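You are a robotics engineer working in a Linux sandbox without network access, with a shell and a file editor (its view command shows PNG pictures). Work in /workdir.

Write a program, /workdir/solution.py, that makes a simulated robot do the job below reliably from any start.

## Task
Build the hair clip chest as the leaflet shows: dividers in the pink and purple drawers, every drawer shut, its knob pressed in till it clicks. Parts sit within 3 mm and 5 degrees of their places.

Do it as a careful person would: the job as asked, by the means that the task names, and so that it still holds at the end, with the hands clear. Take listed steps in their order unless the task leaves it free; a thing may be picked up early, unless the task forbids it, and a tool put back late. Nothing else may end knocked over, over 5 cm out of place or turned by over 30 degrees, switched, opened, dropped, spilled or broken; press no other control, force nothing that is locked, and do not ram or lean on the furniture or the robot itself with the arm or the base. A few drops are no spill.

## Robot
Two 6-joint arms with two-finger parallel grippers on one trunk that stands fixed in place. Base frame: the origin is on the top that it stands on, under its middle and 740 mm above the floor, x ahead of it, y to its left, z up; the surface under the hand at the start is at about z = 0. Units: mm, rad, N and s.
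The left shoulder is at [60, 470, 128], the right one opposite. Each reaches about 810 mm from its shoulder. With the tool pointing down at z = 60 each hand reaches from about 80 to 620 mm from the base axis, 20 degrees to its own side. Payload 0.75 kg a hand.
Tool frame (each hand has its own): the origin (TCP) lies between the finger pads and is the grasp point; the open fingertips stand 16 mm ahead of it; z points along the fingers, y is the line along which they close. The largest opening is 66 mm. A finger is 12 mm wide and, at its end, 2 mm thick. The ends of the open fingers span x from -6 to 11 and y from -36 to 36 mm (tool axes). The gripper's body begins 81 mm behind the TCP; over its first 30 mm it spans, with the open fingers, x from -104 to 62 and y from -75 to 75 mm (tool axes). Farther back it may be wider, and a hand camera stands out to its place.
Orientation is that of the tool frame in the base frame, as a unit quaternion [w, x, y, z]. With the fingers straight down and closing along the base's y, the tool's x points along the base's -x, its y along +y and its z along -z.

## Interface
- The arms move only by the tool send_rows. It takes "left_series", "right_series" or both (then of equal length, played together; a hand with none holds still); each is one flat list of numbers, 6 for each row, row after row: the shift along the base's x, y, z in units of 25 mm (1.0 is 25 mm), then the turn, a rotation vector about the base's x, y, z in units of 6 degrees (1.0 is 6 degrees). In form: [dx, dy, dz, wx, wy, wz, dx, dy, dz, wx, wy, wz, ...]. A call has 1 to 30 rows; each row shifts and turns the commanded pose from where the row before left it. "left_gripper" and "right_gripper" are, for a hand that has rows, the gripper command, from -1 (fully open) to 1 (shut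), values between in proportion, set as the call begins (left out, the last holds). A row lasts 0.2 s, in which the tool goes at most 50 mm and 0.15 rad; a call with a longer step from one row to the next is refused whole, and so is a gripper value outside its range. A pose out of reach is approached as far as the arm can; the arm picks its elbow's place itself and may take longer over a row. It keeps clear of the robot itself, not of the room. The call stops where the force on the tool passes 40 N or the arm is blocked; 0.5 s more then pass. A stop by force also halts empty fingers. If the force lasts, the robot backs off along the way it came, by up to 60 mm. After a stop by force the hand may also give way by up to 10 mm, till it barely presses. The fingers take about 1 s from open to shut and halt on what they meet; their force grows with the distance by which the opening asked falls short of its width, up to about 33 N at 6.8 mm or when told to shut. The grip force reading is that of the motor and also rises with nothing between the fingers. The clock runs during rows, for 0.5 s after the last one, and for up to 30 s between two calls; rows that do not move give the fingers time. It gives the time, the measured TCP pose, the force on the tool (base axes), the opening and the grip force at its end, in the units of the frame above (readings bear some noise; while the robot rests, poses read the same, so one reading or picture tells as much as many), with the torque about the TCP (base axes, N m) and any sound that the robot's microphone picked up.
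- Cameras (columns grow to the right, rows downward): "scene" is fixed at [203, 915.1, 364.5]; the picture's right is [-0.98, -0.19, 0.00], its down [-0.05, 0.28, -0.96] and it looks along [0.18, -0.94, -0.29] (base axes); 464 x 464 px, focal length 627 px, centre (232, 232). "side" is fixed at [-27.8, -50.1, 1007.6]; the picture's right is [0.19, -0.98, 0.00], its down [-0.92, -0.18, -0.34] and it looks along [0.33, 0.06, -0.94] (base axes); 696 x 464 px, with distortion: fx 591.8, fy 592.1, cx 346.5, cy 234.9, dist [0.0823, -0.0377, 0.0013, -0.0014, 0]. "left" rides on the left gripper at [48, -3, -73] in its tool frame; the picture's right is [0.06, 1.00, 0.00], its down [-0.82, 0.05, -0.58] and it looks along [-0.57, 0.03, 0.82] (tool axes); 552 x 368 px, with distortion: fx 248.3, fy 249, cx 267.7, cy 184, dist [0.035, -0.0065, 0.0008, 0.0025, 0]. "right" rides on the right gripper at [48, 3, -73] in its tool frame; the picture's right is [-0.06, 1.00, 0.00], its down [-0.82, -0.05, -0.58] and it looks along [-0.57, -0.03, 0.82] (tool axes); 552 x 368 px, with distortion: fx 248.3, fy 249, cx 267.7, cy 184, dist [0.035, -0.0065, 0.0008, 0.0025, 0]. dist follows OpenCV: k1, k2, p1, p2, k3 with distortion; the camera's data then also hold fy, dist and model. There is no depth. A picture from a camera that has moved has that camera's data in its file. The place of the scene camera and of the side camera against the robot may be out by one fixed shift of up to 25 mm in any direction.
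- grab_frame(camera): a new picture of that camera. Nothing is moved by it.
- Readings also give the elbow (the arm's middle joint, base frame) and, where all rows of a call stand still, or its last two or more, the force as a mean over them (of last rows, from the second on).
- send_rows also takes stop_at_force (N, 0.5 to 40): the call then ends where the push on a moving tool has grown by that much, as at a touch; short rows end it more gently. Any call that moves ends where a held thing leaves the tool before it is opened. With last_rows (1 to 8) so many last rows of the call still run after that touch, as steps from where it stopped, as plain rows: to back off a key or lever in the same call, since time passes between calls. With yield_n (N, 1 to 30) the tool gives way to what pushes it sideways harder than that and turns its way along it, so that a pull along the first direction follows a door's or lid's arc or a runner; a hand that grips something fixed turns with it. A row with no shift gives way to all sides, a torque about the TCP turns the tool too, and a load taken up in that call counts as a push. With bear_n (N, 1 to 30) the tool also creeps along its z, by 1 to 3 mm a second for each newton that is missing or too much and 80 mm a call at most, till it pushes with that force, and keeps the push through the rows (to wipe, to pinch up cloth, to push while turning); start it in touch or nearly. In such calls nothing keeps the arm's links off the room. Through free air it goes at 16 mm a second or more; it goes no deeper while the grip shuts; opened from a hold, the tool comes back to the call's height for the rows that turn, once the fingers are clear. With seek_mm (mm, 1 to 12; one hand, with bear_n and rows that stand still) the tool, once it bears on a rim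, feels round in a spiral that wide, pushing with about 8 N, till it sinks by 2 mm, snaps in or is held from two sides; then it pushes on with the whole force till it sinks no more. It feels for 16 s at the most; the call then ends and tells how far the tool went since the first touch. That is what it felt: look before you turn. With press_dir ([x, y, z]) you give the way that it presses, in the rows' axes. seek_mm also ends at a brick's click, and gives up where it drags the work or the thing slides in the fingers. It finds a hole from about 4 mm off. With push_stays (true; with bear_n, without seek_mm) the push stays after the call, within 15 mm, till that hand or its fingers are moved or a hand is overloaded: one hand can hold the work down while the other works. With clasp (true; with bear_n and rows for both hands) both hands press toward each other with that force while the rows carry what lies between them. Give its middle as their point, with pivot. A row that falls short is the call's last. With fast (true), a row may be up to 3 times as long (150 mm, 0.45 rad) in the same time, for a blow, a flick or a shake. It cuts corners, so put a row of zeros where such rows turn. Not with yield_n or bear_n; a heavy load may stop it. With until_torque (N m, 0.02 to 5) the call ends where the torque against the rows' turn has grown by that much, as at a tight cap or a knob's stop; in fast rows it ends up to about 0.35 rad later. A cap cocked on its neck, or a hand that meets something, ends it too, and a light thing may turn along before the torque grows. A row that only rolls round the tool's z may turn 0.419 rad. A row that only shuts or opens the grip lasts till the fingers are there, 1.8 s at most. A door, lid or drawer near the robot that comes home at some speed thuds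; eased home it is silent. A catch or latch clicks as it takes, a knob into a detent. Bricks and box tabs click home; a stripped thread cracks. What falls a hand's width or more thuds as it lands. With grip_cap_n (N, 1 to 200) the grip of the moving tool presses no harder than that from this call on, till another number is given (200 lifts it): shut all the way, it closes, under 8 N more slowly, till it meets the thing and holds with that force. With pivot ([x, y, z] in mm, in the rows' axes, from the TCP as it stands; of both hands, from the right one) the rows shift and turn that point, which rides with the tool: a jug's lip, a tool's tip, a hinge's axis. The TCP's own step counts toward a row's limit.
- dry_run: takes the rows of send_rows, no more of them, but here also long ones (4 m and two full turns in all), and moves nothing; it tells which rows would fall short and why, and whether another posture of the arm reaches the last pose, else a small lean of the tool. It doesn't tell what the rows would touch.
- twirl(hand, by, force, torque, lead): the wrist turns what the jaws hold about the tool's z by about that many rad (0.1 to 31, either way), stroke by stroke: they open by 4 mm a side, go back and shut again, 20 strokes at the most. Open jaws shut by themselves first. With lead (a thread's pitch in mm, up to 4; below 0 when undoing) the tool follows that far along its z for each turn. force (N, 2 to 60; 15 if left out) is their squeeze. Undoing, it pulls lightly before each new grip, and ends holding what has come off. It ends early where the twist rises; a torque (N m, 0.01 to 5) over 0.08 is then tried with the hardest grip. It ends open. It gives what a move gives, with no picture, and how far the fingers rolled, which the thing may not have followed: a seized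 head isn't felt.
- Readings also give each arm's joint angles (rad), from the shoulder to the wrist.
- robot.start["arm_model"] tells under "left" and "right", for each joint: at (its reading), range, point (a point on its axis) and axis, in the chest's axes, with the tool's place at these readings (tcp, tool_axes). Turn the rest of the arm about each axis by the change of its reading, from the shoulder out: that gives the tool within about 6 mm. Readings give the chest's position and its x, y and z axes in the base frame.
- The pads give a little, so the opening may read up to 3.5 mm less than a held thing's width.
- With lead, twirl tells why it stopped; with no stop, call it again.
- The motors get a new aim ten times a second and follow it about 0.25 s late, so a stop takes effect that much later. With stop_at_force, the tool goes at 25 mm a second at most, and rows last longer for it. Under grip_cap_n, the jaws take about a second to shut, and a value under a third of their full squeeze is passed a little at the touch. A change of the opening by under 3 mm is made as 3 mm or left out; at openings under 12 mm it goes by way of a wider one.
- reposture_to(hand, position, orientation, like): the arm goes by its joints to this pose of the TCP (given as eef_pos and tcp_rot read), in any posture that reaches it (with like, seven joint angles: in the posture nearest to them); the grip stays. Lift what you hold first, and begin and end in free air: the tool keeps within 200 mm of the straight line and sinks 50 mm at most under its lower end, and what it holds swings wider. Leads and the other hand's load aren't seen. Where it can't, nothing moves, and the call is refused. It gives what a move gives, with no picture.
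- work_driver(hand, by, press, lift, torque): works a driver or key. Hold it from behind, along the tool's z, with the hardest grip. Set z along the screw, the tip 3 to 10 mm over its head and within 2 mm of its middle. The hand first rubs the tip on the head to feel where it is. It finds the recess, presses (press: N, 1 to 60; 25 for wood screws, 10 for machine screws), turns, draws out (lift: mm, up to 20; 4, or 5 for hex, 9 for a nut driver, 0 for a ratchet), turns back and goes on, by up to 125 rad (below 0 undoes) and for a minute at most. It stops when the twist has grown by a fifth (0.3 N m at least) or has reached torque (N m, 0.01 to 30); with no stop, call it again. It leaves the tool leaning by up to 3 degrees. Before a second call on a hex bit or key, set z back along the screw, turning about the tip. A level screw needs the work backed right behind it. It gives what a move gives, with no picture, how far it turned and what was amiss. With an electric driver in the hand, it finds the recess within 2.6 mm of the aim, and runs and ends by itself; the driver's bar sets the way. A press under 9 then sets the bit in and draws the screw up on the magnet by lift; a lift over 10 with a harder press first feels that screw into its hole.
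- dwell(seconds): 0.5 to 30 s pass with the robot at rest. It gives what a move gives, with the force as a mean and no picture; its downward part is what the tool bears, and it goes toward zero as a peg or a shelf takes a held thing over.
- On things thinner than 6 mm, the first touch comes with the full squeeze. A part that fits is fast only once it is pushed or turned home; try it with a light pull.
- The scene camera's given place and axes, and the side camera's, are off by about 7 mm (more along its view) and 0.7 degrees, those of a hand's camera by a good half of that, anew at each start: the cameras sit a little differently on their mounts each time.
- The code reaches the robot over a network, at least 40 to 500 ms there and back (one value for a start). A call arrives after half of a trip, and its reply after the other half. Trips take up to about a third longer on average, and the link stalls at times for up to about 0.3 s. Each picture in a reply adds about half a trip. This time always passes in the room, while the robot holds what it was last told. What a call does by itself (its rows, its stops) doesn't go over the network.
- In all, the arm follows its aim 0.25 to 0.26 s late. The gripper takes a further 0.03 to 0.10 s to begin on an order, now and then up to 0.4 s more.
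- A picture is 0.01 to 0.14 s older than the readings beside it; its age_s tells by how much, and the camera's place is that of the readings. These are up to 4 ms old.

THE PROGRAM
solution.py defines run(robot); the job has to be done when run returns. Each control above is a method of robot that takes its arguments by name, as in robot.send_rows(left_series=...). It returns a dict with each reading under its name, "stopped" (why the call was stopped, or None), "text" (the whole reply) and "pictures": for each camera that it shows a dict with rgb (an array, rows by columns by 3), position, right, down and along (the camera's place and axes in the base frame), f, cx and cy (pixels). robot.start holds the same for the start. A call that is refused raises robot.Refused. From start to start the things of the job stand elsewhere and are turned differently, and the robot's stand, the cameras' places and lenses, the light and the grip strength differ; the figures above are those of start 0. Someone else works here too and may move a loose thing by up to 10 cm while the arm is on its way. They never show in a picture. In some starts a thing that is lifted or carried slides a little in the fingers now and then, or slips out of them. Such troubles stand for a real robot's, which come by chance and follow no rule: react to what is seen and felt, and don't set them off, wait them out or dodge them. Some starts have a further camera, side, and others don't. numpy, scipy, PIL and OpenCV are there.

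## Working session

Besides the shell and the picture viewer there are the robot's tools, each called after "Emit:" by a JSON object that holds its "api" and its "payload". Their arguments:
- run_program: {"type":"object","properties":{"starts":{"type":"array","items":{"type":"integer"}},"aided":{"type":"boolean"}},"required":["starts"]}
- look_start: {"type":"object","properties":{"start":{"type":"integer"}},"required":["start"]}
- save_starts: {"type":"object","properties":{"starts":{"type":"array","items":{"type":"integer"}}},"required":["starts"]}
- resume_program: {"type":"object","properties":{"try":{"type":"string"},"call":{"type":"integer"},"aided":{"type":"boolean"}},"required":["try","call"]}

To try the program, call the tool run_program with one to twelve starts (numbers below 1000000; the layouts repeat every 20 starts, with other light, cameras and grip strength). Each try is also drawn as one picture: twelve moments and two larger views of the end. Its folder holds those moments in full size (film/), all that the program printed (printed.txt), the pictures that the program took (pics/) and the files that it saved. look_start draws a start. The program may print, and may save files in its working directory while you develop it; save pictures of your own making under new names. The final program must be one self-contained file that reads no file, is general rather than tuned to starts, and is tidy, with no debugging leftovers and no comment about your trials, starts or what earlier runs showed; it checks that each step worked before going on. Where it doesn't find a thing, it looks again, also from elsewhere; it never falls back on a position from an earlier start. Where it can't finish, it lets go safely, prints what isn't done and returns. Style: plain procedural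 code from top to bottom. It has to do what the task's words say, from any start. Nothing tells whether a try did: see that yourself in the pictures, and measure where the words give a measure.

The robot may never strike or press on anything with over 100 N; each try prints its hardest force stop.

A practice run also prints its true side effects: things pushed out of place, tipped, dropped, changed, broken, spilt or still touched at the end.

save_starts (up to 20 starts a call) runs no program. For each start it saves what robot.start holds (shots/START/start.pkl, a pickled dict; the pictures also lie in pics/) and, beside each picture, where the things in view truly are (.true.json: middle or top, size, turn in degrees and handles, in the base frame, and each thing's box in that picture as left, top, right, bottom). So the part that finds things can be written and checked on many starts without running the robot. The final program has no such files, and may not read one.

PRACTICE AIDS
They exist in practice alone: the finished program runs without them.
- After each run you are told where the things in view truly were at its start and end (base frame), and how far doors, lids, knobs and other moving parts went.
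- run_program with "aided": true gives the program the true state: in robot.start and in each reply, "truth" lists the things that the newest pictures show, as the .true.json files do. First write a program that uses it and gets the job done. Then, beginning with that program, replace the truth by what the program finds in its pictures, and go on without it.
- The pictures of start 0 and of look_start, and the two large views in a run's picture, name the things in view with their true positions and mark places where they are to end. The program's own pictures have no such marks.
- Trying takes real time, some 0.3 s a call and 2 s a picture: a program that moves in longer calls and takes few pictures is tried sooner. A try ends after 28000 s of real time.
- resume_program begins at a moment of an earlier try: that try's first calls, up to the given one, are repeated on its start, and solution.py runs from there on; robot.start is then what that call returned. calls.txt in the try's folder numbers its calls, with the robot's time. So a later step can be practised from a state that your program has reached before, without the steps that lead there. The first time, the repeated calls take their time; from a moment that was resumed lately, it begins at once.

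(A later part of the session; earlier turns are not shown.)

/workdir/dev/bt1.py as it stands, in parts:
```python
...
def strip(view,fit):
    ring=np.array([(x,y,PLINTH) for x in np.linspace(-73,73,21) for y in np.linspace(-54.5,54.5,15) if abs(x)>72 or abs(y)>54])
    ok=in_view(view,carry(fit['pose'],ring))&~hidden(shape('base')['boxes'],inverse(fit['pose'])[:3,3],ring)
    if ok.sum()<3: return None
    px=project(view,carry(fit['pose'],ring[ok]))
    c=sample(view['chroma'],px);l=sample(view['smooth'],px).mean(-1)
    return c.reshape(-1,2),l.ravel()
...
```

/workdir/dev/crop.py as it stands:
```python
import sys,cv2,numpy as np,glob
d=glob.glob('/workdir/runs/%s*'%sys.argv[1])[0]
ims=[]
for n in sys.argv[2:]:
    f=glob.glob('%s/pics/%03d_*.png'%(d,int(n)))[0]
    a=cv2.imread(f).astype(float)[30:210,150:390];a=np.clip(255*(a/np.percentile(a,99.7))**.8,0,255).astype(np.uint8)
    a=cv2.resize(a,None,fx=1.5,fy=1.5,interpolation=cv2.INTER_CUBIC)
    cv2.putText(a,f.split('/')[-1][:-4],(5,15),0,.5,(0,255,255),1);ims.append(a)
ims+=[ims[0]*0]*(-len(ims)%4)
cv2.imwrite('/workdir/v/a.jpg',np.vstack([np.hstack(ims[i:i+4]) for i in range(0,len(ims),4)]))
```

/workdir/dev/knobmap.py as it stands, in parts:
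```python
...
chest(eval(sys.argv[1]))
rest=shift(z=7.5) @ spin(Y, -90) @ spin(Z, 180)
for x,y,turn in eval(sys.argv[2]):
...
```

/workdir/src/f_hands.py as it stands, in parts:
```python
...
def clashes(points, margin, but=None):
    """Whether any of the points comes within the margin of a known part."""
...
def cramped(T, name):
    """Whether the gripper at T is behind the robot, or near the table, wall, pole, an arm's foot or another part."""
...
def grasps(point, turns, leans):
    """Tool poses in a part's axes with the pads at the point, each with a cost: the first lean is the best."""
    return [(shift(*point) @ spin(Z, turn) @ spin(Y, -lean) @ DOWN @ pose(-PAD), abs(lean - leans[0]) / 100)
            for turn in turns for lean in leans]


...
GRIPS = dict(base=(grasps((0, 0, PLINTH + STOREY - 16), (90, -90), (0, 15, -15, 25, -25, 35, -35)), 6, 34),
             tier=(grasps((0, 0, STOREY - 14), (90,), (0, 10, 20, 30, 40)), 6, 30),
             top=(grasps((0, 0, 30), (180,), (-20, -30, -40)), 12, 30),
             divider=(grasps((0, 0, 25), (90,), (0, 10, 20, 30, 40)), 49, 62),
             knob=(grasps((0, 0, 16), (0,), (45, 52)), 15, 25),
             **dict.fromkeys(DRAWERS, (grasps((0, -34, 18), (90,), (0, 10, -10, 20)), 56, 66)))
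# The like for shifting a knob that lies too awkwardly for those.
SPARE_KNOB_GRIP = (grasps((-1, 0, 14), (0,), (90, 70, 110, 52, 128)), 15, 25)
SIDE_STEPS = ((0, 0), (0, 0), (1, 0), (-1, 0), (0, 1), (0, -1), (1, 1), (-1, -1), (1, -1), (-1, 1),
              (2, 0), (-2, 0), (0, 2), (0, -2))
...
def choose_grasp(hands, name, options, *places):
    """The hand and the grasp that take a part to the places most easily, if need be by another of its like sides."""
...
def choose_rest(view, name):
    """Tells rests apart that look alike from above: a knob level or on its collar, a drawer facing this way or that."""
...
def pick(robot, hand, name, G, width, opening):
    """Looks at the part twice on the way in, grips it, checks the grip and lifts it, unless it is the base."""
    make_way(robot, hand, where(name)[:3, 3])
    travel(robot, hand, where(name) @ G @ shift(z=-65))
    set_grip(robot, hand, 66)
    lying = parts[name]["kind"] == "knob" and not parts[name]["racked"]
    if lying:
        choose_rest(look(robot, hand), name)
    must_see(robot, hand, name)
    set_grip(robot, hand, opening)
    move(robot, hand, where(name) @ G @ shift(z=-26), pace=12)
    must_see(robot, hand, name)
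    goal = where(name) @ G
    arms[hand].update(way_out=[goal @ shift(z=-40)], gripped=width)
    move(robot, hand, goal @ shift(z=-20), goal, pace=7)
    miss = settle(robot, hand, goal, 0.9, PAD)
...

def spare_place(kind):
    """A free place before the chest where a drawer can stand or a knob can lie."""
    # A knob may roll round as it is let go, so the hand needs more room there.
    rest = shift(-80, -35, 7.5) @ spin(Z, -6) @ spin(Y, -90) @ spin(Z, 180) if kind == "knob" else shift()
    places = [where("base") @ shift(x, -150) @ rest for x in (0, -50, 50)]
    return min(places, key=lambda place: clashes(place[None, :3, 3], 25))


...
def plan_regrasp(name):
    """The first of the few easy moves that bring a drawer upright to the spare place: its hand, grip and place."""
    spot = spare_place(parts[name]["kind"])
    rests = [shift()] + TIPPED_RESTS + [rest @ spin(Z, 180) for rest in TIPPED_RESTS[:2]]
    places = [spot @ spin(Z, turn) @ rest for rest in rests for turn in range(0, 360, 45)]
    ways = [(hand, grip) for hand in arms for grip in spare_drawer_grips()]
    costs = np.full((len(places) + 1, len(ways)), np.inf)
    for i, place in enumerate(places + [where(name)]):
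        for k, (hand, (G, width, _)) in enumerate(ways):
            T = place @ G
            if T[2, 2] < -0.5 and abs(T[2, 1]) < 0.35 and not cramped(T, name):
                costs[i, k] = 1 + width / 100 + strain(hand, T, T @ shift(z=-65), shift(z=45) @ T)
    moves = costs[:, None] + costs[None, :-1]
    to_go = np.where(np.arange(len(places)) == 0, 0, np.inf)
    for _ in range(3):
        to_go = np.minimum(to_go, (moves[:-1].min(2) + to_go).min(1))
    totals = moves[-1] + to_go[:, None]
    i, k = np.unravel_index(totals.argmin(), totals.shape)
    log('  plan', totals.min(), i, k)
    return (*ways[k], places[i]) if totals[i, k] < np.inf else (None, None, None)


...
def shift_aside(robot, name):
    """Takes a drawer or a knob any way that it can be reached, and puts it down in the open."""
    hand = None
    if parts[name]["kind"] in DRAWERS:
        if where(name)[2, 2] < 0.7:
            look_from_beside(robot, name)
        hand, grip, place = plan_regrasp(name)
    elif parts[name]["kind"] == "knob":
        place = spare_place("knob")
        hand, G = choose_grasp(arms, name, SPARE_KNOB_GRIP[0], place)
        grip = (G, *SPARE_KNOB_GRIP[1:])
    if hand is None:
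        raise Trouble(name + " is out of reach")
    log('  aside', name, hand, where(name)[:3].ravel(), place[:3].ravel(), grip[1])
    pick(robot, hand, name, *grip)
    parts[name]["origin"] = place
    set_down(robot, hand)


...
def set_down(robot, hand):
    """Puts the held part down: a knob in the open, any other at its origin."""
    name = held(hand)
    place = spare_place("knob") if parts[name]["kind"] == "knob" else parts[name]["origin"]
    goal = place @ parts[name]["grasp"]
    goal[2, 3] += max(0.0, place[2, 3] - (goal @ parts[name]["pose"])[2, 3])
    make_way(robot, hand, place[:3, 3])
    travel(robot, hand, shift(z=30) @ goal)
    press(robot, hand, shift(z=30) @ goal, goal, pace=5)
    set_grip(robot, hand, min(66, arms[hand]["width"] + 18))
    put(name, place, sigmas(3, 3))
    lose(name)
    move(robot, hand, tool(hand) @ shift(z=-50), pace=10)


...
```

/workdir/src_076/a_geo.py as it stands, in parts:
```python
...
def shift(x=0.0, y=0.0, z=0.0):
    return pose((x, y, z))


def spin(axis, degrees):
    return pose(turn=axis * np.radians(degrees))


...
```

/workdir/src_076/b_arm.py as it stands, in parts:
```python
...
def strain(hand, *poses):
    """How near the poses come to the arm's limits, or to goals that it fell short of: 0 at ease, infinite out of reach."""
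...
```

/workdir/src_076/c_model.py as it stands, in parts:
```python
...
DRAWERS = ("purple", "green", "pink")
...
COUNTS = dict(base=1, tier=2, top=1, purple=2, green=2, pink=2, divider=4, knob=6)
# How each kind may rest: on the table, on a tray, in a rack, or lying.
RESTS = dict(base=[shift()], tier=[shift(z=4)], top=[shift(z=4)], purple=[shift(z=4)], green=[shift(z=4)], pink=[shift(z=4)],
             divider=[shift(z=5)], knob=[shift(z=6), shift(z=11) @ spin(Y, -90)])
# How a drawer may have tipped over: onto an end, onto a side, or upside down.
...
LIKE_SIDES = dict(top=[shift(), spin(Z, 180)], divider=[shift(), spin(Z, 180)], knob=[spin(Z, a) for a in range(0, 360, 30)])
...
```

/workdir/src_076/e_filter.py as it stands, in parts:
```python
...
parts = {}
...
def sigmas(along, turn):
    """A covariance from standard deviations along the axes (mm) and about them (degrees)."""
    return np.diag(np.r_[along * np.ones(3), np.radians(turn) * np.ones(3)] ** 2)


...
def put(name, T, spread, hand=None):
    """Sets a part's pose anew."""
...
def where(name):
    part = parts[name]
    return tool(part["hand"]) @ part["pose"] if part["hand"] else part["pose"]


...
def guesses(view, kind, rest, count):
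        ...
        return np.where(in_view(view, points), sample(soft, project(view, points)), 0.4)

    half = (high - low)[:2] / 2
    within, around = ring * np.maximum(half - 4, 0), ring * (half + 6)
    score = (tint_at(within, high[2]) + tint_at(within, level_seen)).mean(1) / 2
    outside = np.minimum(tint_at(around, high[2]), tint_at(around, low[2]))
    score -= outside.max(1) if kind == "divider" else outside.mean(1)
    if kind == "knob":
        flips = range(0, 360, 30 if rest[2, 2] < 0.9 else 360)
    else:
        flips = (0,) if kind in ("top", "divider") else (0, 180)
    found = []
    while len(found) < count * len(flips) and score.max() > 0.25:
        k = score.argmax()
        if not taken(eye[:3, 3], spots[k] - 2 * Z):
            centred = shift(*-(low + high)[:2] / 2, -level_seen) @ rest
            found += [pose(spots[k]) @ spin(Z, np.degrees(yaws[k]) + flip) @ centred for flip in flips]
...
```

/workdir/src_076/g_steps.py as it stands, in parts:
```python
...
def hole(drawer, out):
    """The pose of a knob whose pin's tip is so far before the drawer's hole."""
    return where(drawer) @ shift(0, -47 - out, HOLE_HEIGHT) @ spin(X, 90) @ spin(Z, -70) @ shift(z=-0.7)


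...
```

View /workdir/v/b.jpg

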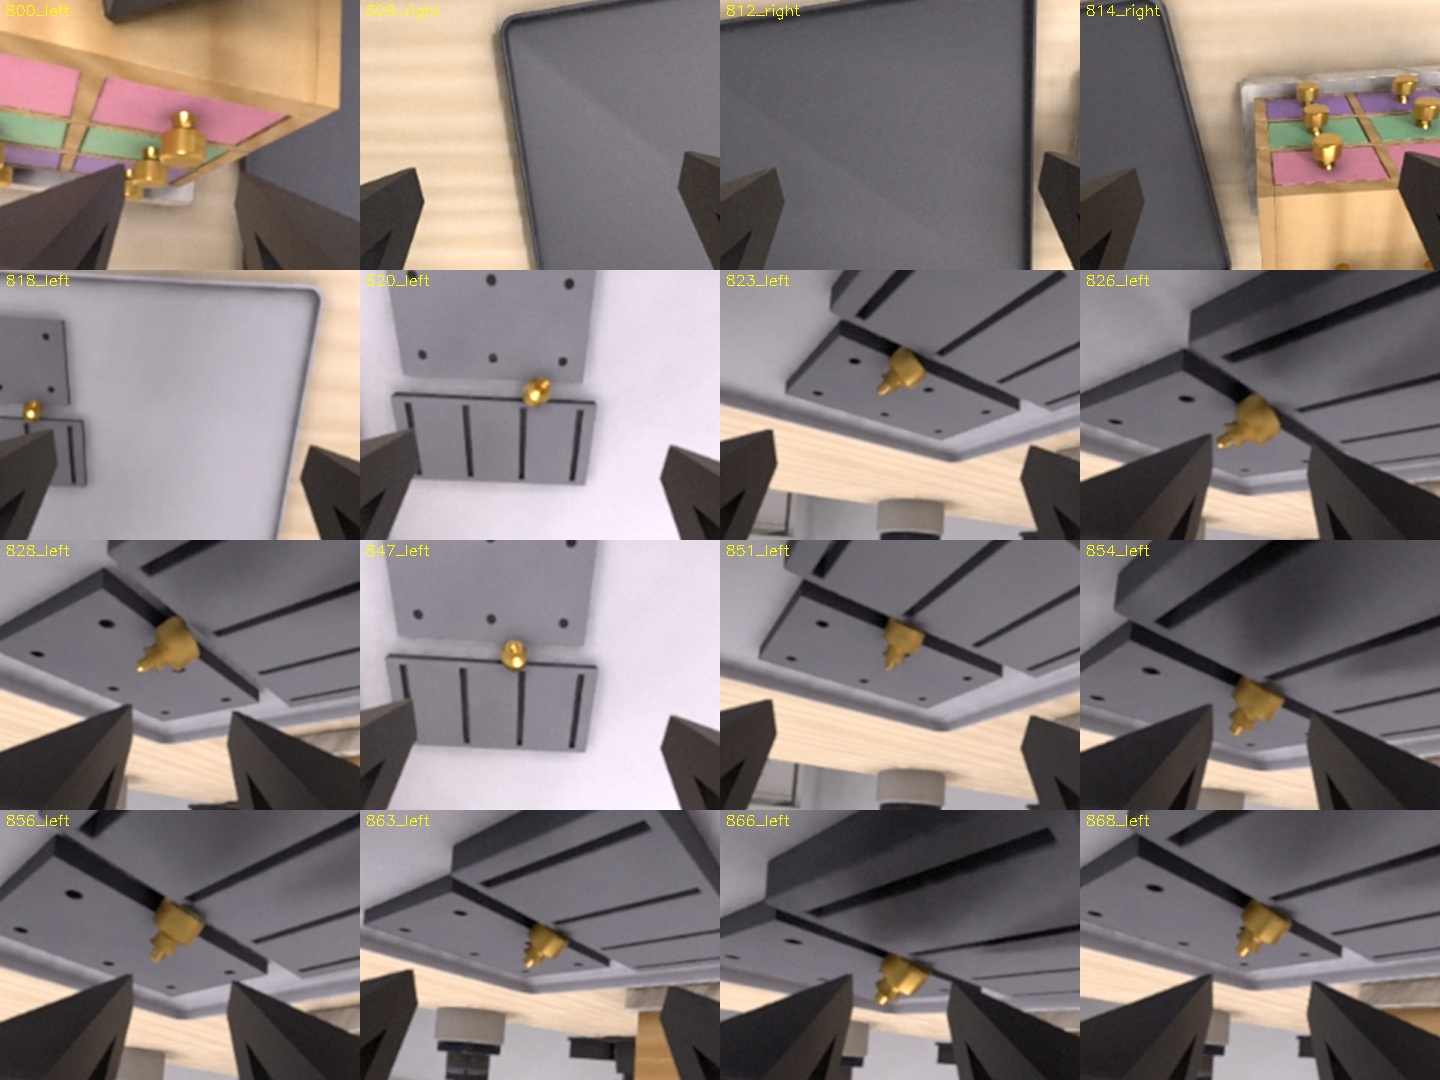

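View /workdir/v/a.jpg

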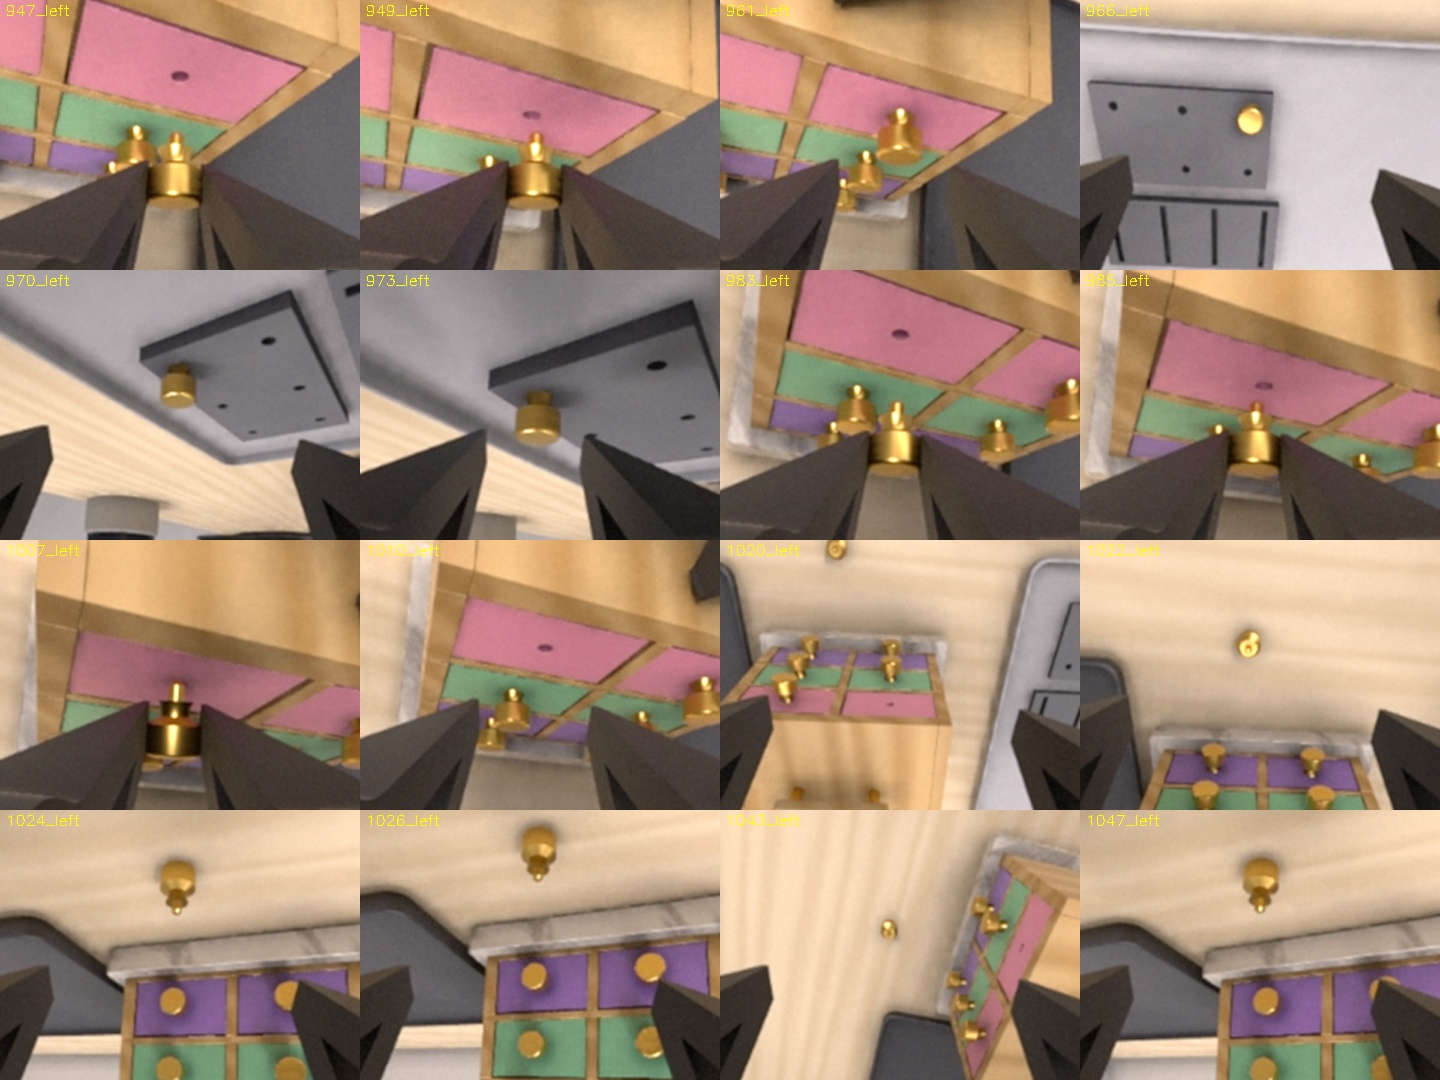

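```bash
cd /workdir && cat dev/k24.py; echo ------; cat dev/dbg.py; echo -----; cat dev/x3.py; echo ----; cat dev/lib.py; grep -n -A14 "^def grasps" src/*.py | cut -d- -f3-; grep -n "^PAD\|^def unit" -A2 src/*.py; tail -12 src/f_hands.py
```

```text
exec(open('dev/lib.py').read())
for d in ('046_start100','046_start110','046_start105','046_start112'):
    D=pickle.load(open('runs/%s/cp_25.pk'%d,'rb'))
    for a,k in((arms,'arms'),(parts,'parts'),(belief,'belief')): a.clear();a.update(D[k])
    place=where('tier 2' if parts['tier 2']['pose'][2,3]>parts['tier 1']['pose'][2,3] else 'tier 1')@shift(z=STOREY)
    print(d,heading(where('top')),heading(place))
    for side in LIKE_SIDES['top']:
        T=where('top')@side
        for G,c in GRIPS['top'][0]+grasps((0,0,30),(180,),(-10,0)):
            print('  ',round(heading(T)),cramped(T@G,'top'),[round(strain('left',P@G,shift(z=45)@P@G),2) for P in (T,place)],solve('left',T@G).round(2),solve('left',place@G).round(2))
print(arms['left']['limits'])
------
import pickle,time,sys
np.set_printoptions(precision=2,suppress=True,linewidth=200)
def bright(a):
    a=a.astype(float); return np.clip(255*(a/np.percentile(a,99.5))**0.8,0,255).astype(np.uint8)
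def draw(view,fits,k=1.5,mask=True):
    im=cv2.resize(bright(view['rgb'][:,:,::-1]),None,fx=k,fy=k,interpolation=cv2.INTER_CUBIC)
    if mask:
        for c in cv2.findContours((~view['free']).astype(np.uint8),cv2.RETR_LIST,cv2.CHAIN_APPROX_SIMPLE)[0]: cv2.polylines(im,[(c*k).astype(np.int32)],True,(255,255,0))
    for f in fits:
        if not f: continue
        for u,m in zip(f['pixels'],f['matched']): cv2.circle(im,tuple(np.round(((u+.5)*k-.5)*8).astype(int)),8,(0,255,0) if m>.4 else (0,0,255),-1,cv2.LINE_AA,3)
        cv2.putText(im,'%s %.2f'%(f['kind'][:3],f['quality']),tuple((f['pixels'].mean(0)*k-(30,0)).astype(int)),0,.45,(255,0,0),1,cv2.LINE_AA)
    return im
def sheet(ims,cols=2,path='/workdir/v/a.jpg'):
    ims=list(ims)+[ims[0]*0]*(-len(ims)%cols);cv2.imwrite(path,np.vstack([np.hstack(ims[i:i+cols]) for i in range(0,len(ims),cols)]))
def kind_of(n):
    for k in('base','tier','top','divider','purple','green','pink','knob'):
        if k in n: return k
def truth_pose(t): return shift(t['centre'][0],t['centre'][1],t['foot_top_z'][0])@spin(Z,t['yaw'])
def reset(s):
    arms.clear();parts.clear();belief.clear();set_up_arms(s);set_up_filter(s)

LOGF=[]
def log(*a):
    if not LOGF: LOGF.append(open('out.txt','w'))
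    print(*a,file=LOGF[0],flush=True)
def snap(view,fits,name):
    cv2.imwrite(name+'.jpg',draw(view,fits))
def keep(view,name):
    pickle.dump(dict(pic={k:view[k] for k in('rgb','f','fy','cx','cy','dist','hand')},arms=arms,parts=parts,belief=belief),open(name+'.pkl','wb'))
def see_all(robot,h,name,kinds=('base','tier','purple','green','pink')):
    v=look(robot,h);F=[];msg=''
    share=lambda n:in_view(v,carry(expect(h,n)[0],shape(parts[n]['kind'])['edges'][:,:3])).mean()
    for n in sorted(parts,key=lambda n:-share(n)):
        T=expect(h,n)[0]
        if share(n)<.35 or T[2,3]>380 or parts[n]['kind'] not in kinds: continue
        f=measure(v,n);F.append(f)
        if f:
            msg+=' %s %.2f (%.1f)'%(n,f['quality'],norm(carry(f['pose'],(0,0,20))-carry(T,(0,0,20))))
            if f['quality']>.6: absorb(h,n,f)
    log(name,h,msg);snap(v,F,name);keep(v,name);return v
def from_truth(s):
    c={}
    for t in sorted(s['truth'],key=lambda t:(round(t['centre'][0]/60),t['centre'][1])):
        k=kind_of(t['name']);c[k]=c.get(k,0)+1
        put(k+('' if k in('base','top') else str(c[k])),truth_pose(t),sigmas(np.array([7,7,.5]),np.array([.2,.2,2])),k)
NOTE=dict(view=None,fits={},n=0,save=True)
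def note(view,name,slack,fit):
    if view is not NOTE['view']:
        NOTE.update(view=view,fits={},n=getattr(NOTE.get('robot'),'n',NOTE['n']+1))
        if NOTE['save']: keep(view,'%04d'%NOTE['n'])
    NOTE['fits'][name]=fit
    h=view['hand']
    log('    [%d %s] %s s%g'%(NOTE['n'],h[0],name,slack),'none' if not fit else 'q%.2f n%d chi%.0f'%(fit['quality'],fit['support'],surprise(h,name,fit)),step_to(expect(h,name)[0],fit['pose'])*[1,1,1,57,57,57] if fit else '')
    if NOTE['save']: cv2.imwrite('%04d.jpg'%NOTE['n'],draw(view,NOTE['fits'].values()))
class Proxy:
    def __init__(s,r,n=0): s.r=r;s.n=n;s.start=r.start;s.Refused=r.Refused;NOTE['robot']=s;s.last=r.start;s.t=0
    def __getattr__(s,k):
        def f(**a):
            s.n+=1;x=getattr(s.r,k)(**a);s.last=x;s.t=x.get('t',s.t)
            if x.get('truth'): s.truth=x['truth']
            if x['stopped']: log('  STOP',s.n,x['stopped'])
            for l in x['text'].split('\n'):
                if l and k!='grab_frame' and not l.startswith(('t:','left_','right_','chest ','left joints allow','right joints allow','stops so far','stopped in')): log('  TEXT',s.n,l)
            return x
        return f
def checkpoint(robot,tag):
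    log('== %s at call %d t=%.0f cpu=%.0f'%(tag,robot.n,robot.t,time.process_time()))
    pickle.dump(dict(arms=arms,parts=parts,belief=belief,strays=strays,n=robot.n),open('cp_%s.pk'%tag,'wb'))
def resume(robot,path):
    d=pickle.load(open(path,'rb'))
    for a,k in((arms,'arms'),(parts,'parts'),(belief,'belief')): a.clear();a.update(d[k])
    strays.update(d.get('strays',{}))
    for p in parts.values(): p.setdefault('carrier',None)
    if parts['base']['built']: shape('base')['edges']=shape('base')['edges'][shape('base')['edges'][:,2]>PLINTH+.1]
    return Proxy(robot,d['n'])
-----
RESUME=('042_start95',32)
UNTIL=None
class Halt(BaseException): pass
_attempt,_run,_take=attempt,run,take_command
DONE=[];STEP=[0]
def attempt(robot,step,*a):
    k=STEP[0];STEP[0]+=1
    if k<len(DONE): return DONE[k]
    r=_attempt(robot,step,*a);DONE.append(r)
    log('== %d %s %s at call %d t=%.0f cpu=%.0f'%(k,step.__name__,r,robot.n,robot.t,time.process_time()))
    pickle.dump(dict(arms=arms,parts=parts,belief=belief,strays=strays,n=robot.n,done=DONE),open('cp_%d.pk'%k,'wb'))
    if k==UNTIL: raise Halt
    return r
def run(robot):
    try:
        if robot.start['t']>1:
            path='/workdir/runs/%s/cp_%d.pk'%RESUME
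            robot=resume(robot,path);DONE.extend(pickle.load(open(path,'rb'))['done'])
            try: build(robot,list(range(9)))
            except (Trouble,robot.Refused) as e: print('Not done',e)
            attempt(robot,clear_hands)
        else: _run(Proxy(robot))
    except Halt: pass
----
import glob
for _f in sorted(glob.glob('/workdir/src/[a-y]_*.py'))+['/workdir/dev/dbg.py']: exec(compile(open(_f).read().replace('quality=matched.sum() / edge["size"].sum())','quality=matched.sum() / edge["size"].sum(), kind=kind, pixels=pixels, matched=matched / edge["size"])'),_f,'exec'))
def restore(path):
    d=pickle.load(open(path,'rb'))
    for a,k in((arms,'arms'),(parts,'parts'),(belief,'belief')): a.clear();a.update(d[k])
    return make_view(d['pic']['hand'],d['pic'])
src/f_hands.py:82:def grasps(point, turns, leans):
    """Tool poses in a part's axes with the pads at the point, each with a cost: the first lean is the best."""
    return [(shift(*point) @ spin(Z, turn) @ spin(Y, -lean) @ DOWN @ pose(-PAD), abs(lean - leans[0]) / 100)
            for turn in turns for lean in leans]


def easiest(hand, options, *places):
    """The grasp that strains the arm least with the part at and just above these places, and its cost."""
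    costs = [cost + strain(hand, *[shift(z=rise) @ T @ G for T in places for rise in (0, 45)]) for G, cost in options]
    return options[int(np.argmin(costs))][0], min(costs)


# ---------------------------------------------------------------- looking for parts

SURVEY_ROWS = (318, 200, 430)
src/a_geo.py:13:PAD = np.array([3.0, 0.0, 12.0])
src/a_geo.py-14-
src/a_geo.py-15-
--
src/a_geo.py:82:def unit(v):
src/a_geo.py-83-    return v / (np.linalg.norm(v, axis=-1, keepdims=True) + 1e-12)
src/a_geo.py-84-

def recover(robot, afresh):
    """After trouble: backs both hands out, trusts the filter less, and puts held parts down to begin afresh."""
    for hand in arms:
        distrust(hand, 0.003)
    for action in (back_out, set_down) if afresh else (back_out,):
        for hand in arms:
            try:
                if action is back_out or (held(hand) and parts[held(hand)]["kind"] != "divider"):
                    action(robot, hand)
            except (Trouble, robot.Refused) as trouble:
                print("Trouble:", trouble)
```

```bash
cd /workdir && cat > dev/headmap.py <<'E'
src=open('/workdir/dev/knobmap.py').read()
exec(src[:src.index("rest=shift")])
opts=grasps((-1,0,14),(0,),(128,135,145))+grasps((-1,0,14),(180,),(-125,-135,-145))
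for p in [(225,-12,0),(250,30,0),(262,-20,0),(320,240,4),(300,150,4),(200,120,0),(400,200,4)]:
    put('knob 6',shift(*p)@shift(z=20.2)@spin(Y,180),sigmas(1,1))
    print(p,{h:[sum(not cramped(where('knob 6')@s@G,'knob 6') and strain(h,where('knob 6')@s@G,where('knob 6')@s@G@shift(z=-65))<np.inf for s in LIKE_SIDES['knob']) for G,_ in opts] for h in arms})
rest=shift(z=7.5) @ spin(Y, -90) @ spin(Z, 180)
for x,y,turn in eval(sys.argv[2]):
    P=where('base')@shift(x,y)@spin(Z,turn)@rest
    row=''
    for a in range(-35,36,7):
        put('knob 6',where('base')@shift(x,y)@spin(Z,turn+a)@rest,sigmas(1,1))
        row+='G' if choose_grasp(['left'],'knob 6',GRIPS['knob'][0],hole('pink 1',0))[1] is not None else '.'
    print((x,y,turn),P[:2,3].round(),row,[''.join('o' if strain(h,P@G,shift(z=45)@P@G)<np.inf and not cramped(P@G,'knob 6') else '-' for G,_ in SPARE_KNOB_GRIP[0]+opts[1:]) for h in arms],flush=True)
E
C='[(-80,-185,-6),(-80,-185,-18),(-100,-175,-18),(-110,-170,-20),(-100,-165,-25)]'
(python3 dev/headmap.py 'shift(345,4)@spin(Z,-89)' "$C" > v/k1.txt 2>&1 &); python3 dev/headmap.py 'shift(333,-55)@spin(Z,-106)' "$C" > v/k2.txt 2>&1; sleep 3; while pgrep -f headmap.py >/dev/null; do sleep 2; done; cat v/k1.txt; tail -5 v/k2.txt; grep -n -A14 "^def strain" src/*.py | cut -d- -f3-; grep -n -A22 "^def solve" src/*.py | cut -d- -f3-; python3 dev/crop.py 076_start255 639 660 664 668 683 687 690 709 714 745 750 769
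```

```text
(225, -12, 0) {'left': [0, 0, np.int64(1), 0, np.int64(3), np.int64(1)], 'right': [0, 0, np.int64(1), 0, np.int64(3), np.int64(1)]}
(250, 30, 0) {'left': [0, 0, np.int64(3), 0, np.int64(1), 0], 'right': [0, 0, np.int64(3), 0, np.int64(1), 0]}
(262, -20, 0) {'left': [0, 0, np.int64(2), 0, np.int64(1), 0], 'right': [0, 0, np.int64(2), 0, np.int64(1), 0]}
(320, 240, 4) {'left': [0, 0, np.int64(8), 0, np.int64(8), np.int64(10)], 'right': [0, 0, 0, 0, 0, 0]}
(300, 150, 4) {'left': [0, 0, np.int64(4), 0, np.int64(3), np.int64(1)], 'right': [0, 0, 0, 0, 0, 0]}
(200, 120, 0) {'left': [0, 0, np.int64(5), 0, np.int64(8), np.int64(7)], 'right': [0, 0, np.int64(1), 0, np.int64(3), np.int64(2)]}
(400, 200, 4) {'left': [0, 0, np.int64(6), 0, np.int64(6), np.int64(6)], 'right': [0, 0, 0, 0, 0, 0]}
(-80, -185, -6) [159.  81.] GGGGGGG...G ['oooooo-o--', 'o-o-o--o--']
(-80, -185, -18) [159.  81.] .GGGGGGG... ['oooo------', 'o-o-------']
(-100, -175, -18) [168. 101.] GGGGGGGGG.. ['ooooo-----', '--o-o-----']
(-110, -170, -20) [173. 111.] GGGGGGGGG.. ['oooooo----', '--o-oo----']
(-100, -165, -25) [178. 101.] .GGGGGGGGG. ['oooooo----', '--o-oo----']
(-80, -185, -6) [177.  73.] GGGGGGGGG.. ['ooooo-----', 'o-o-o-----']
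(-80, -185, -18) [177.  73.] .GGGGGGGGGG ['oooo------', 'o-o-------']
(-100, -175, -18) [192.  89.] GGGGGGGGGGG ['oooooo----', '--o-oo----']
(-110, -170, -20) [200.  98.] GGGGGGGGGGG ['oooooo----', '--o-oo----']
(-100, -165, -25) [202.  87.] .GGGGGGGGGG ['oooooo----', '--o-oo----']
src/b_arm.py:239:def strain(hand, *poses):
    """How near the poses come to the arm's limits, or to goals that it fell short of: 0 at ease, infinite out of reach."""
    total, limits = 0.0, arms[hand]["limits"]
    for T in poses:
        q = solve(hand, T)
        if q is None:
            return np.inf
        reading, elbow = readings_for(hand, q), chain(hand, q)[2][2]
        room = np.r_[reading - limits[:, 0], limits[:, 1] - reading, reading[2] - 0.45, reading[4] - 0.1,
                     (elbow[:2] - (-70, ELBOW_Y)) / 100]
        if room.min() < 0.08:
            return np.inf
        total += (np.maximum(0, 1 - room / 0.45) ** 2).sum()
        total += 5 * any(norm(step_to(T, goal) * np.repeat((1, 150), 3)) < 40 for goal in arms[hand]["barred"])
    return total
src/b_arm.py:64:def solve(hand, goal, q=None):
    """Joint angles that put the tool at goal (near q if given), or None."""
    if q is None:
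        reach = carry(goal, (0, 0, -200)) - arms[hand]["places"][0]
        sign = arms[hand]["axes"][0][2]
        q = np.array([np.arctan2(reach[1], reach[0]) * sign, 0.1, 1.5, 0.0, 1.4, 0.0])
        across = inverse(chain(hand, q)[0]) @ goal
        roll = np.arctan2(across[1, 0] - across[0, 1], across[0, 0] + across[1, 1])
        q[5] = roll * jacobian(hand, q)[1][5, 5]
    q = q.copy()
    for _ in range(40):
        T, J = jacobian(hand, q)
        step = np.linalg.lstsq(J, step_to(T, goal), rcond=1e-7)[0]
        q += step / max(1.0, np.abs(step).max() / 0.3)
        if np.abs(step).max() < 1e-5:
            q[5] = (q[5] + np.pi) % (2 * np.pi) - np.pi
            return q if norm(step_to(T, goal)) < 0.1 else None
    return None


def read_pose(reply, hand):
    w, x, y, z = reply[hand + "_tcp_rot"]
    return pose(reply[hand + "_eef_pos"], Rotation.from_quat([x, y, z, w]).as_rotvec())
```

View /workdir/v/a.jpg

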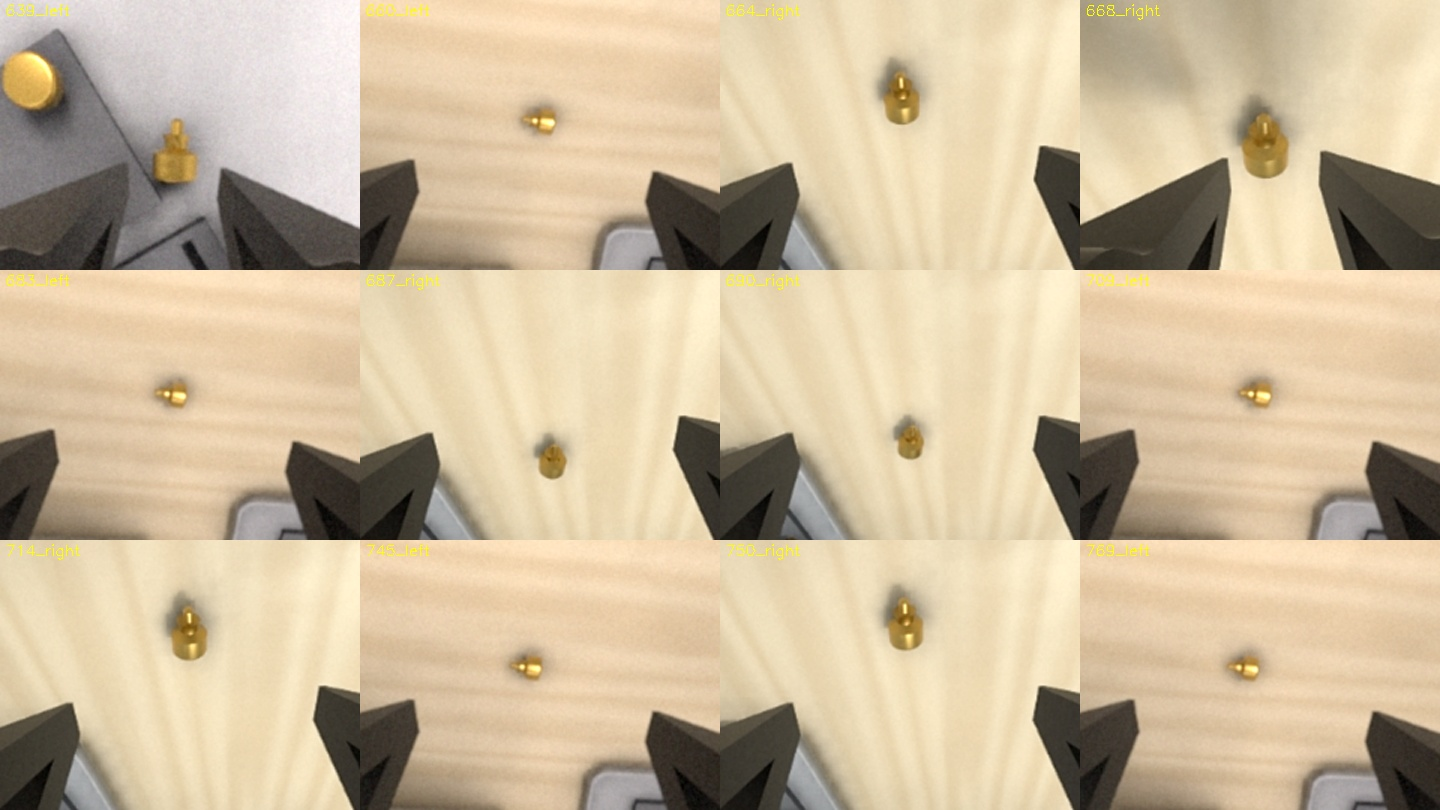

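```bash
cd /workdir && python3 - <<'E'
import re
def edit(p,*pairs):
    s=open(p).read()
    for a,b in pairs:
        assert s.count(a)==1,(p,a,s.count(a));s=s.replace(a,b)
    open(p,'w').write(s)
edit('src/c_model.py',
('''# How each kind may rest: on the table, on a tray, in a rack, or lying.
''','''# How each kind may rest: on the table, on a tray or in a rack; a knob also lying or on its head.
'''),
('knob=[shift(z=6), shift(z=11) @ spin(Y, -90)])','knob=[shift(z=6), shift(z=11) @ spin(Y, -90), shift(z=23) @ spin(Y, 180)])'))
edit('src/e_filter.py',
('30 if rest[2, 2] < 0.9 else 360','30 if abs(rest[2, 2]) < 0.9 else 360'))
edit('src/f_hands.py',
('''# The like for shifting a knob that lies too awkwardly for those.
SPARE_KNOB_GRIP = (grasps((-1, 0, 14), (0,), (90, 70, 110, 52, 128)), 15, 25)
''','''# Grasps for shifting a knob that lies too awkwardly for those, or stands on its head.
SPARE_KNOB_GRASPS = grasps((-1, 0, 14), (0,), (90, 70, 110, 52, 128, 145)) + grasps((-1, 0, 14), (180,), (-135, -145))
'''),
('''def spare_place(kind):
    """A free place before the chest where a drawer can stand or a knob can lie."""
    # A knob may roll round as it is let go, so the hand needs more room there.
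    rest = shift(-80, -35, 7.5) @ spin(Z, -6) @ spin(Y, -90) @ spin(Z, 180) if kind == "knob" else shift()
    places = [where("base") @ shift(x, -150) @ rest for x in (0, -50, 50)]
    return min(places, key=lambda place: clashes(place[None, :3, 3], 25))
''','''def spare_place():
    """A free place before the chest where a drawer can stand."""
    places = [where("base") @ shift(x, -150) for x in (0, -50, 50)]
    return min(places, key=lambda place: clashes(place[None, :3, 3], 25))


def within_reach(hand, name, T):
    """Whether the hand can work on the part at T, coming from above or along its fingers."""
    return not cramped(T, name) and strain(hand, T, shift(z=45) @ T, T @ shift(z=-65)) < np.inf


def knob_places(name):
    """Free places before the chest where the left hand can take a lying knob, even if that has rolled round a little."""
    rest = shift(z=7.5) @ spin(Y, -90) @ spin(Z, 180)
    spots = [where("base") @ shift(x, y) @ spin(Z, turn)
             for x, y in ((-110, -175), (-180, -190), (-50, -180)) for turn in range(-30, 330, 15)]
    return [spot @ rest for spot in spots if not clashes(spot[None, :3, 3], 25, name) and all(
        any(within_reach("left", name, spot @ spin(Z, roll) @ rest @ G) for G, _ in GRIPS["knob"][0]) for roll in (0, -15, 15))]


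def plan_knob_shift(name):
    """The hand and the grip that can take a knob as it rests and lay it at one of its free places."""
    places = knob_places(name)
    for hand in arms:
        options = [(G, cost) for G, cost in SPARE_KNOB_GRASPS if any(within_reach(hand, name, T @ G) for T in places)]
        G = choose_grasp([hand], name, options)[1]
        if G is not None:
            return hand, (G, *GRIPS["knob"][1:])
    return None, None
'''),
('spot = spare_place(parts[name]["kind"])','spot = spare_place()'),
('''        hand, grip, place = plan_regrasp(name)
    elif parts[name]["kind"] == "knob":
        place = spare_place("knob")
        hand, G = choose_grasp(arms, name, SPARE_KNOB_GRIP[0], place)
        grip = (G, *SPARE_KNOB_GRIP[1:])
''','''        hand, grip, place = plan_regrasp(name)
    elif parts[name]["kind"] == "knob":
        hand, grip = plan_knob_shift(name)
'''),
('''    hand = None
    if parts[name]["kind"] in DRAWERS:
        if where''','''    hand, place = None, where(name)
    if parts[name]["kind"] in DRAWERS:
        if where'''),
('''    place = spare_place("knob") if parts[name]["kind"] == "knob" else parts[name]["origin"]
    goal = place @ parts[name]["grasp"]
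''','''    place, G = parts[name]["origin"], parts[name]["grasp"]
    if parts[name]["kind"] == "knob":
        place = next((T for T in knob_places(name) if within_reach(hand, name, T @ G)), place)
    goal = place @ G
'''),
('''    if lying:
        choose_rest(''','''    if lying and where(name)[2, 2] > -0.7:
        choose_rest('''))
E
grep -n -A9 "^def clashes" src/*.py | cut -d- -f3-; cat > dev/headmap.py <<'E'
src=open('/workdir/dev/knobmap.py').read()
exec(src[:src.index("rest=shift")])
import time
put('knob 6',shift(300,200,10),sigmas(1,1))
t=time.time();P=knob_places('knob 6');print(len(P),'%.1fs'%(time.time()-t),[(int(p[0,3]),int(p[1,3]),int(np.degrees(np.arctan2(p[1,2],p[0,2])))) for p in P])
for h in arms: print(h,[next(((int(T[1,3]),int(np.degrees(np.arctan2(T[1,2],T[0,2])))) for T in P if within_reach(h,'knob 6',T@G)),None) for G,_ in SPARE_KNOB_GRASPS])
knob_places=lambda n:P
def tryit(T):
    put('knob 6',T,sigmas(1,1));h,g=plan_knob_shift('knob 6')
    return h[0]+str([k for k,(G,_) in enumerate(SPARE_KNOB_GRASPS) if G is g[0]][0]) if h else '--'
for p in [(225,-12,0),(250,30,0),(262,-20,0),(320,240,4),(200,-120,0)]:
    print(p,tryit(shift(*p)@shift(z=20.2)@spin(Y,180)),'|',*[tryit(shift(*p)@spin(Z,a)@shift(z=7.5)@spin(Y,-90)) for a in range(0,360,30)],flush=True)
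E
(python3 dev/headmap.py 'shift(345,4)@spin(Z,-89)' > v/k1.txt 2>&1 &); python3 dev/headmap.py 'shift(333,-55)@spin(Z,-106)' > v/k2.txt 2>&1; sleep 3; while pgrep -f headmap.py >/dev/null; do sleep 2; done; cat v/k1.txt v/k2.txt
```

```text
src/f_hands.py:19:def clashes(points, margin, but=None):
    """Whether any of the points comes within the margin of a known part."""
    for name in known():
        form, p = shape(parts[name]["kind"]), carry(inverse(where(name)), points)
        if name != but and ((p > form["low"] - margin) & (p < form["high"] + margin)).all(1).any():
            return True
    return False


def cramped(T, name):
9 0.6s [(168, 110, 61), (168, 110, 76), (168, 110, 45), (151, 180, 61), (151, 180, 76), (151, 180, 15), (151, 180, 31), (151, 180, 45), (164, 50, 76)]
left [(110, 61), (110, 61), (110, 61), (110, 61), (110, 61), None, None, None]
right [(50, 76), None, (110, 61), None, (110, 61), None, None, None]
(225, -12, 0) -- | l0 -- -- -- -- -- l4 -- -- -- -- --
(250, 30, 0) -- | l1 -- -- -- -- -- -- -- -- -- -- l3
(262, -20, 0) -- | l3 l3 -- -- -- -- -- -- -- -- -- l3
(320, 240, 4) -- | l0 l0 l0 l0 l0 l0 l0 l0 l0 l0 l1 l1
(200, -120, 0) -- | r0 r0 -- l2 l2 l4 r2 r2 -- r0 r0 l1
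22 0.8s [(195, 98, 44), (195, 98, 59), (195, 98, 74), (195, 98, 149), (195, 98, 28), (199, 170, 44), (199, 170, 59), (199, 170, 74), (199, 170, 89), (199, 170, 149), (199, 170, 164), (199, 170, 179), (199, 170, -166), (199, 170, -151), (199, 170, -136), (199, 170, -121), (199, 170, -106), (199, 170, -1), (199, 170, 14), (199, 170, 28), (173, 42, 59), (173, 42, 74)]
left [(98, 44), (98, 44), (98, 44), (98, 44), (98, 44), None, None, None]
right [(42, 59), (170, -136), (98, 44), (170, -151), (98, 44), None, None, None]
(225, -12, 0) -- | l1 -- -- -- -- -- -- -- -- -- l3 --
(250, 30, 0) -- | l1 -- -- -- -- -- -- -- -- l3 l1 l1
(262, -20, 0) -- | l3 -- -- -- -- -- -- -- -- -- -- l3
(320, 240, 4) -- | l0 l0 l0 l0 l0 l0 l0 l0 l0 l0 l1 l1
(200, -120, 0) -- | r0 r0 r1 r3 -- -- r4 r4 -- -- -- l1
```

```bash
cd /workdir && python3 - <<'E'
import re,glob,collections
C=collections.Counter();bad=[]
for f in sorted(glob.glob('runs/0[4-7]*/out.txt')):
    L=open(f).read().split('\n');pics=collections.OrderedDict()
    for l in L:
        m=re.match(r'\s+\[(\d+) l\] (\w+ ?\d?) s(-?[\d.]+) (?:q([\d.]+)|none)',l)
        if m: pics.setdefault(int(m[1]),[]).append((m[2].strip(),float(m[4] or 0)))
    for n,v in pics.items():
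        names={a for a,_ in v}
        if any(a.startswith('knob') for a in names) and any(a.split()[0] in('purple','green','pink') for a in names) and len(names)==3:
            q=max(q for a,q in v if a.startswith('knob'));C[round(min(q,.7)*20)/20]+=1
            if q<.45: bad.append((f[5:17],n,q))
print(sorted(C.items()));print(bad[-25:])
E
```

```text
[(0.2, 1), (0.3, 1), (0.35, 4), (0.4, 3), (0.45, 14), (0.5, 17), (0.55, 38), (0.6, 61), (0.65, 96), (0.7, 397)]
[('041_start61/', 714, 0.34), ('041_start61/', 720, 0.44), ('041_start74/', 572, 0.44), ('041_start74/', 606, 0.41), ('041_start74/', 642, 0.39), ('041_start74/', 644, 0.35), ('041_start74/', 678, 0.44), ('041_start74/', 680, 0.43), ('041_start75/', 640, 0.43), ('041_start78/', 731, 0.44), ('041_start78/', 805, 0.32), ('041_start78/', 807, 0.39), ('041_start78/', 843, 0.36), ('044_start95/', 802, 0.21), ('058_start149', 471, 0.37)]
```

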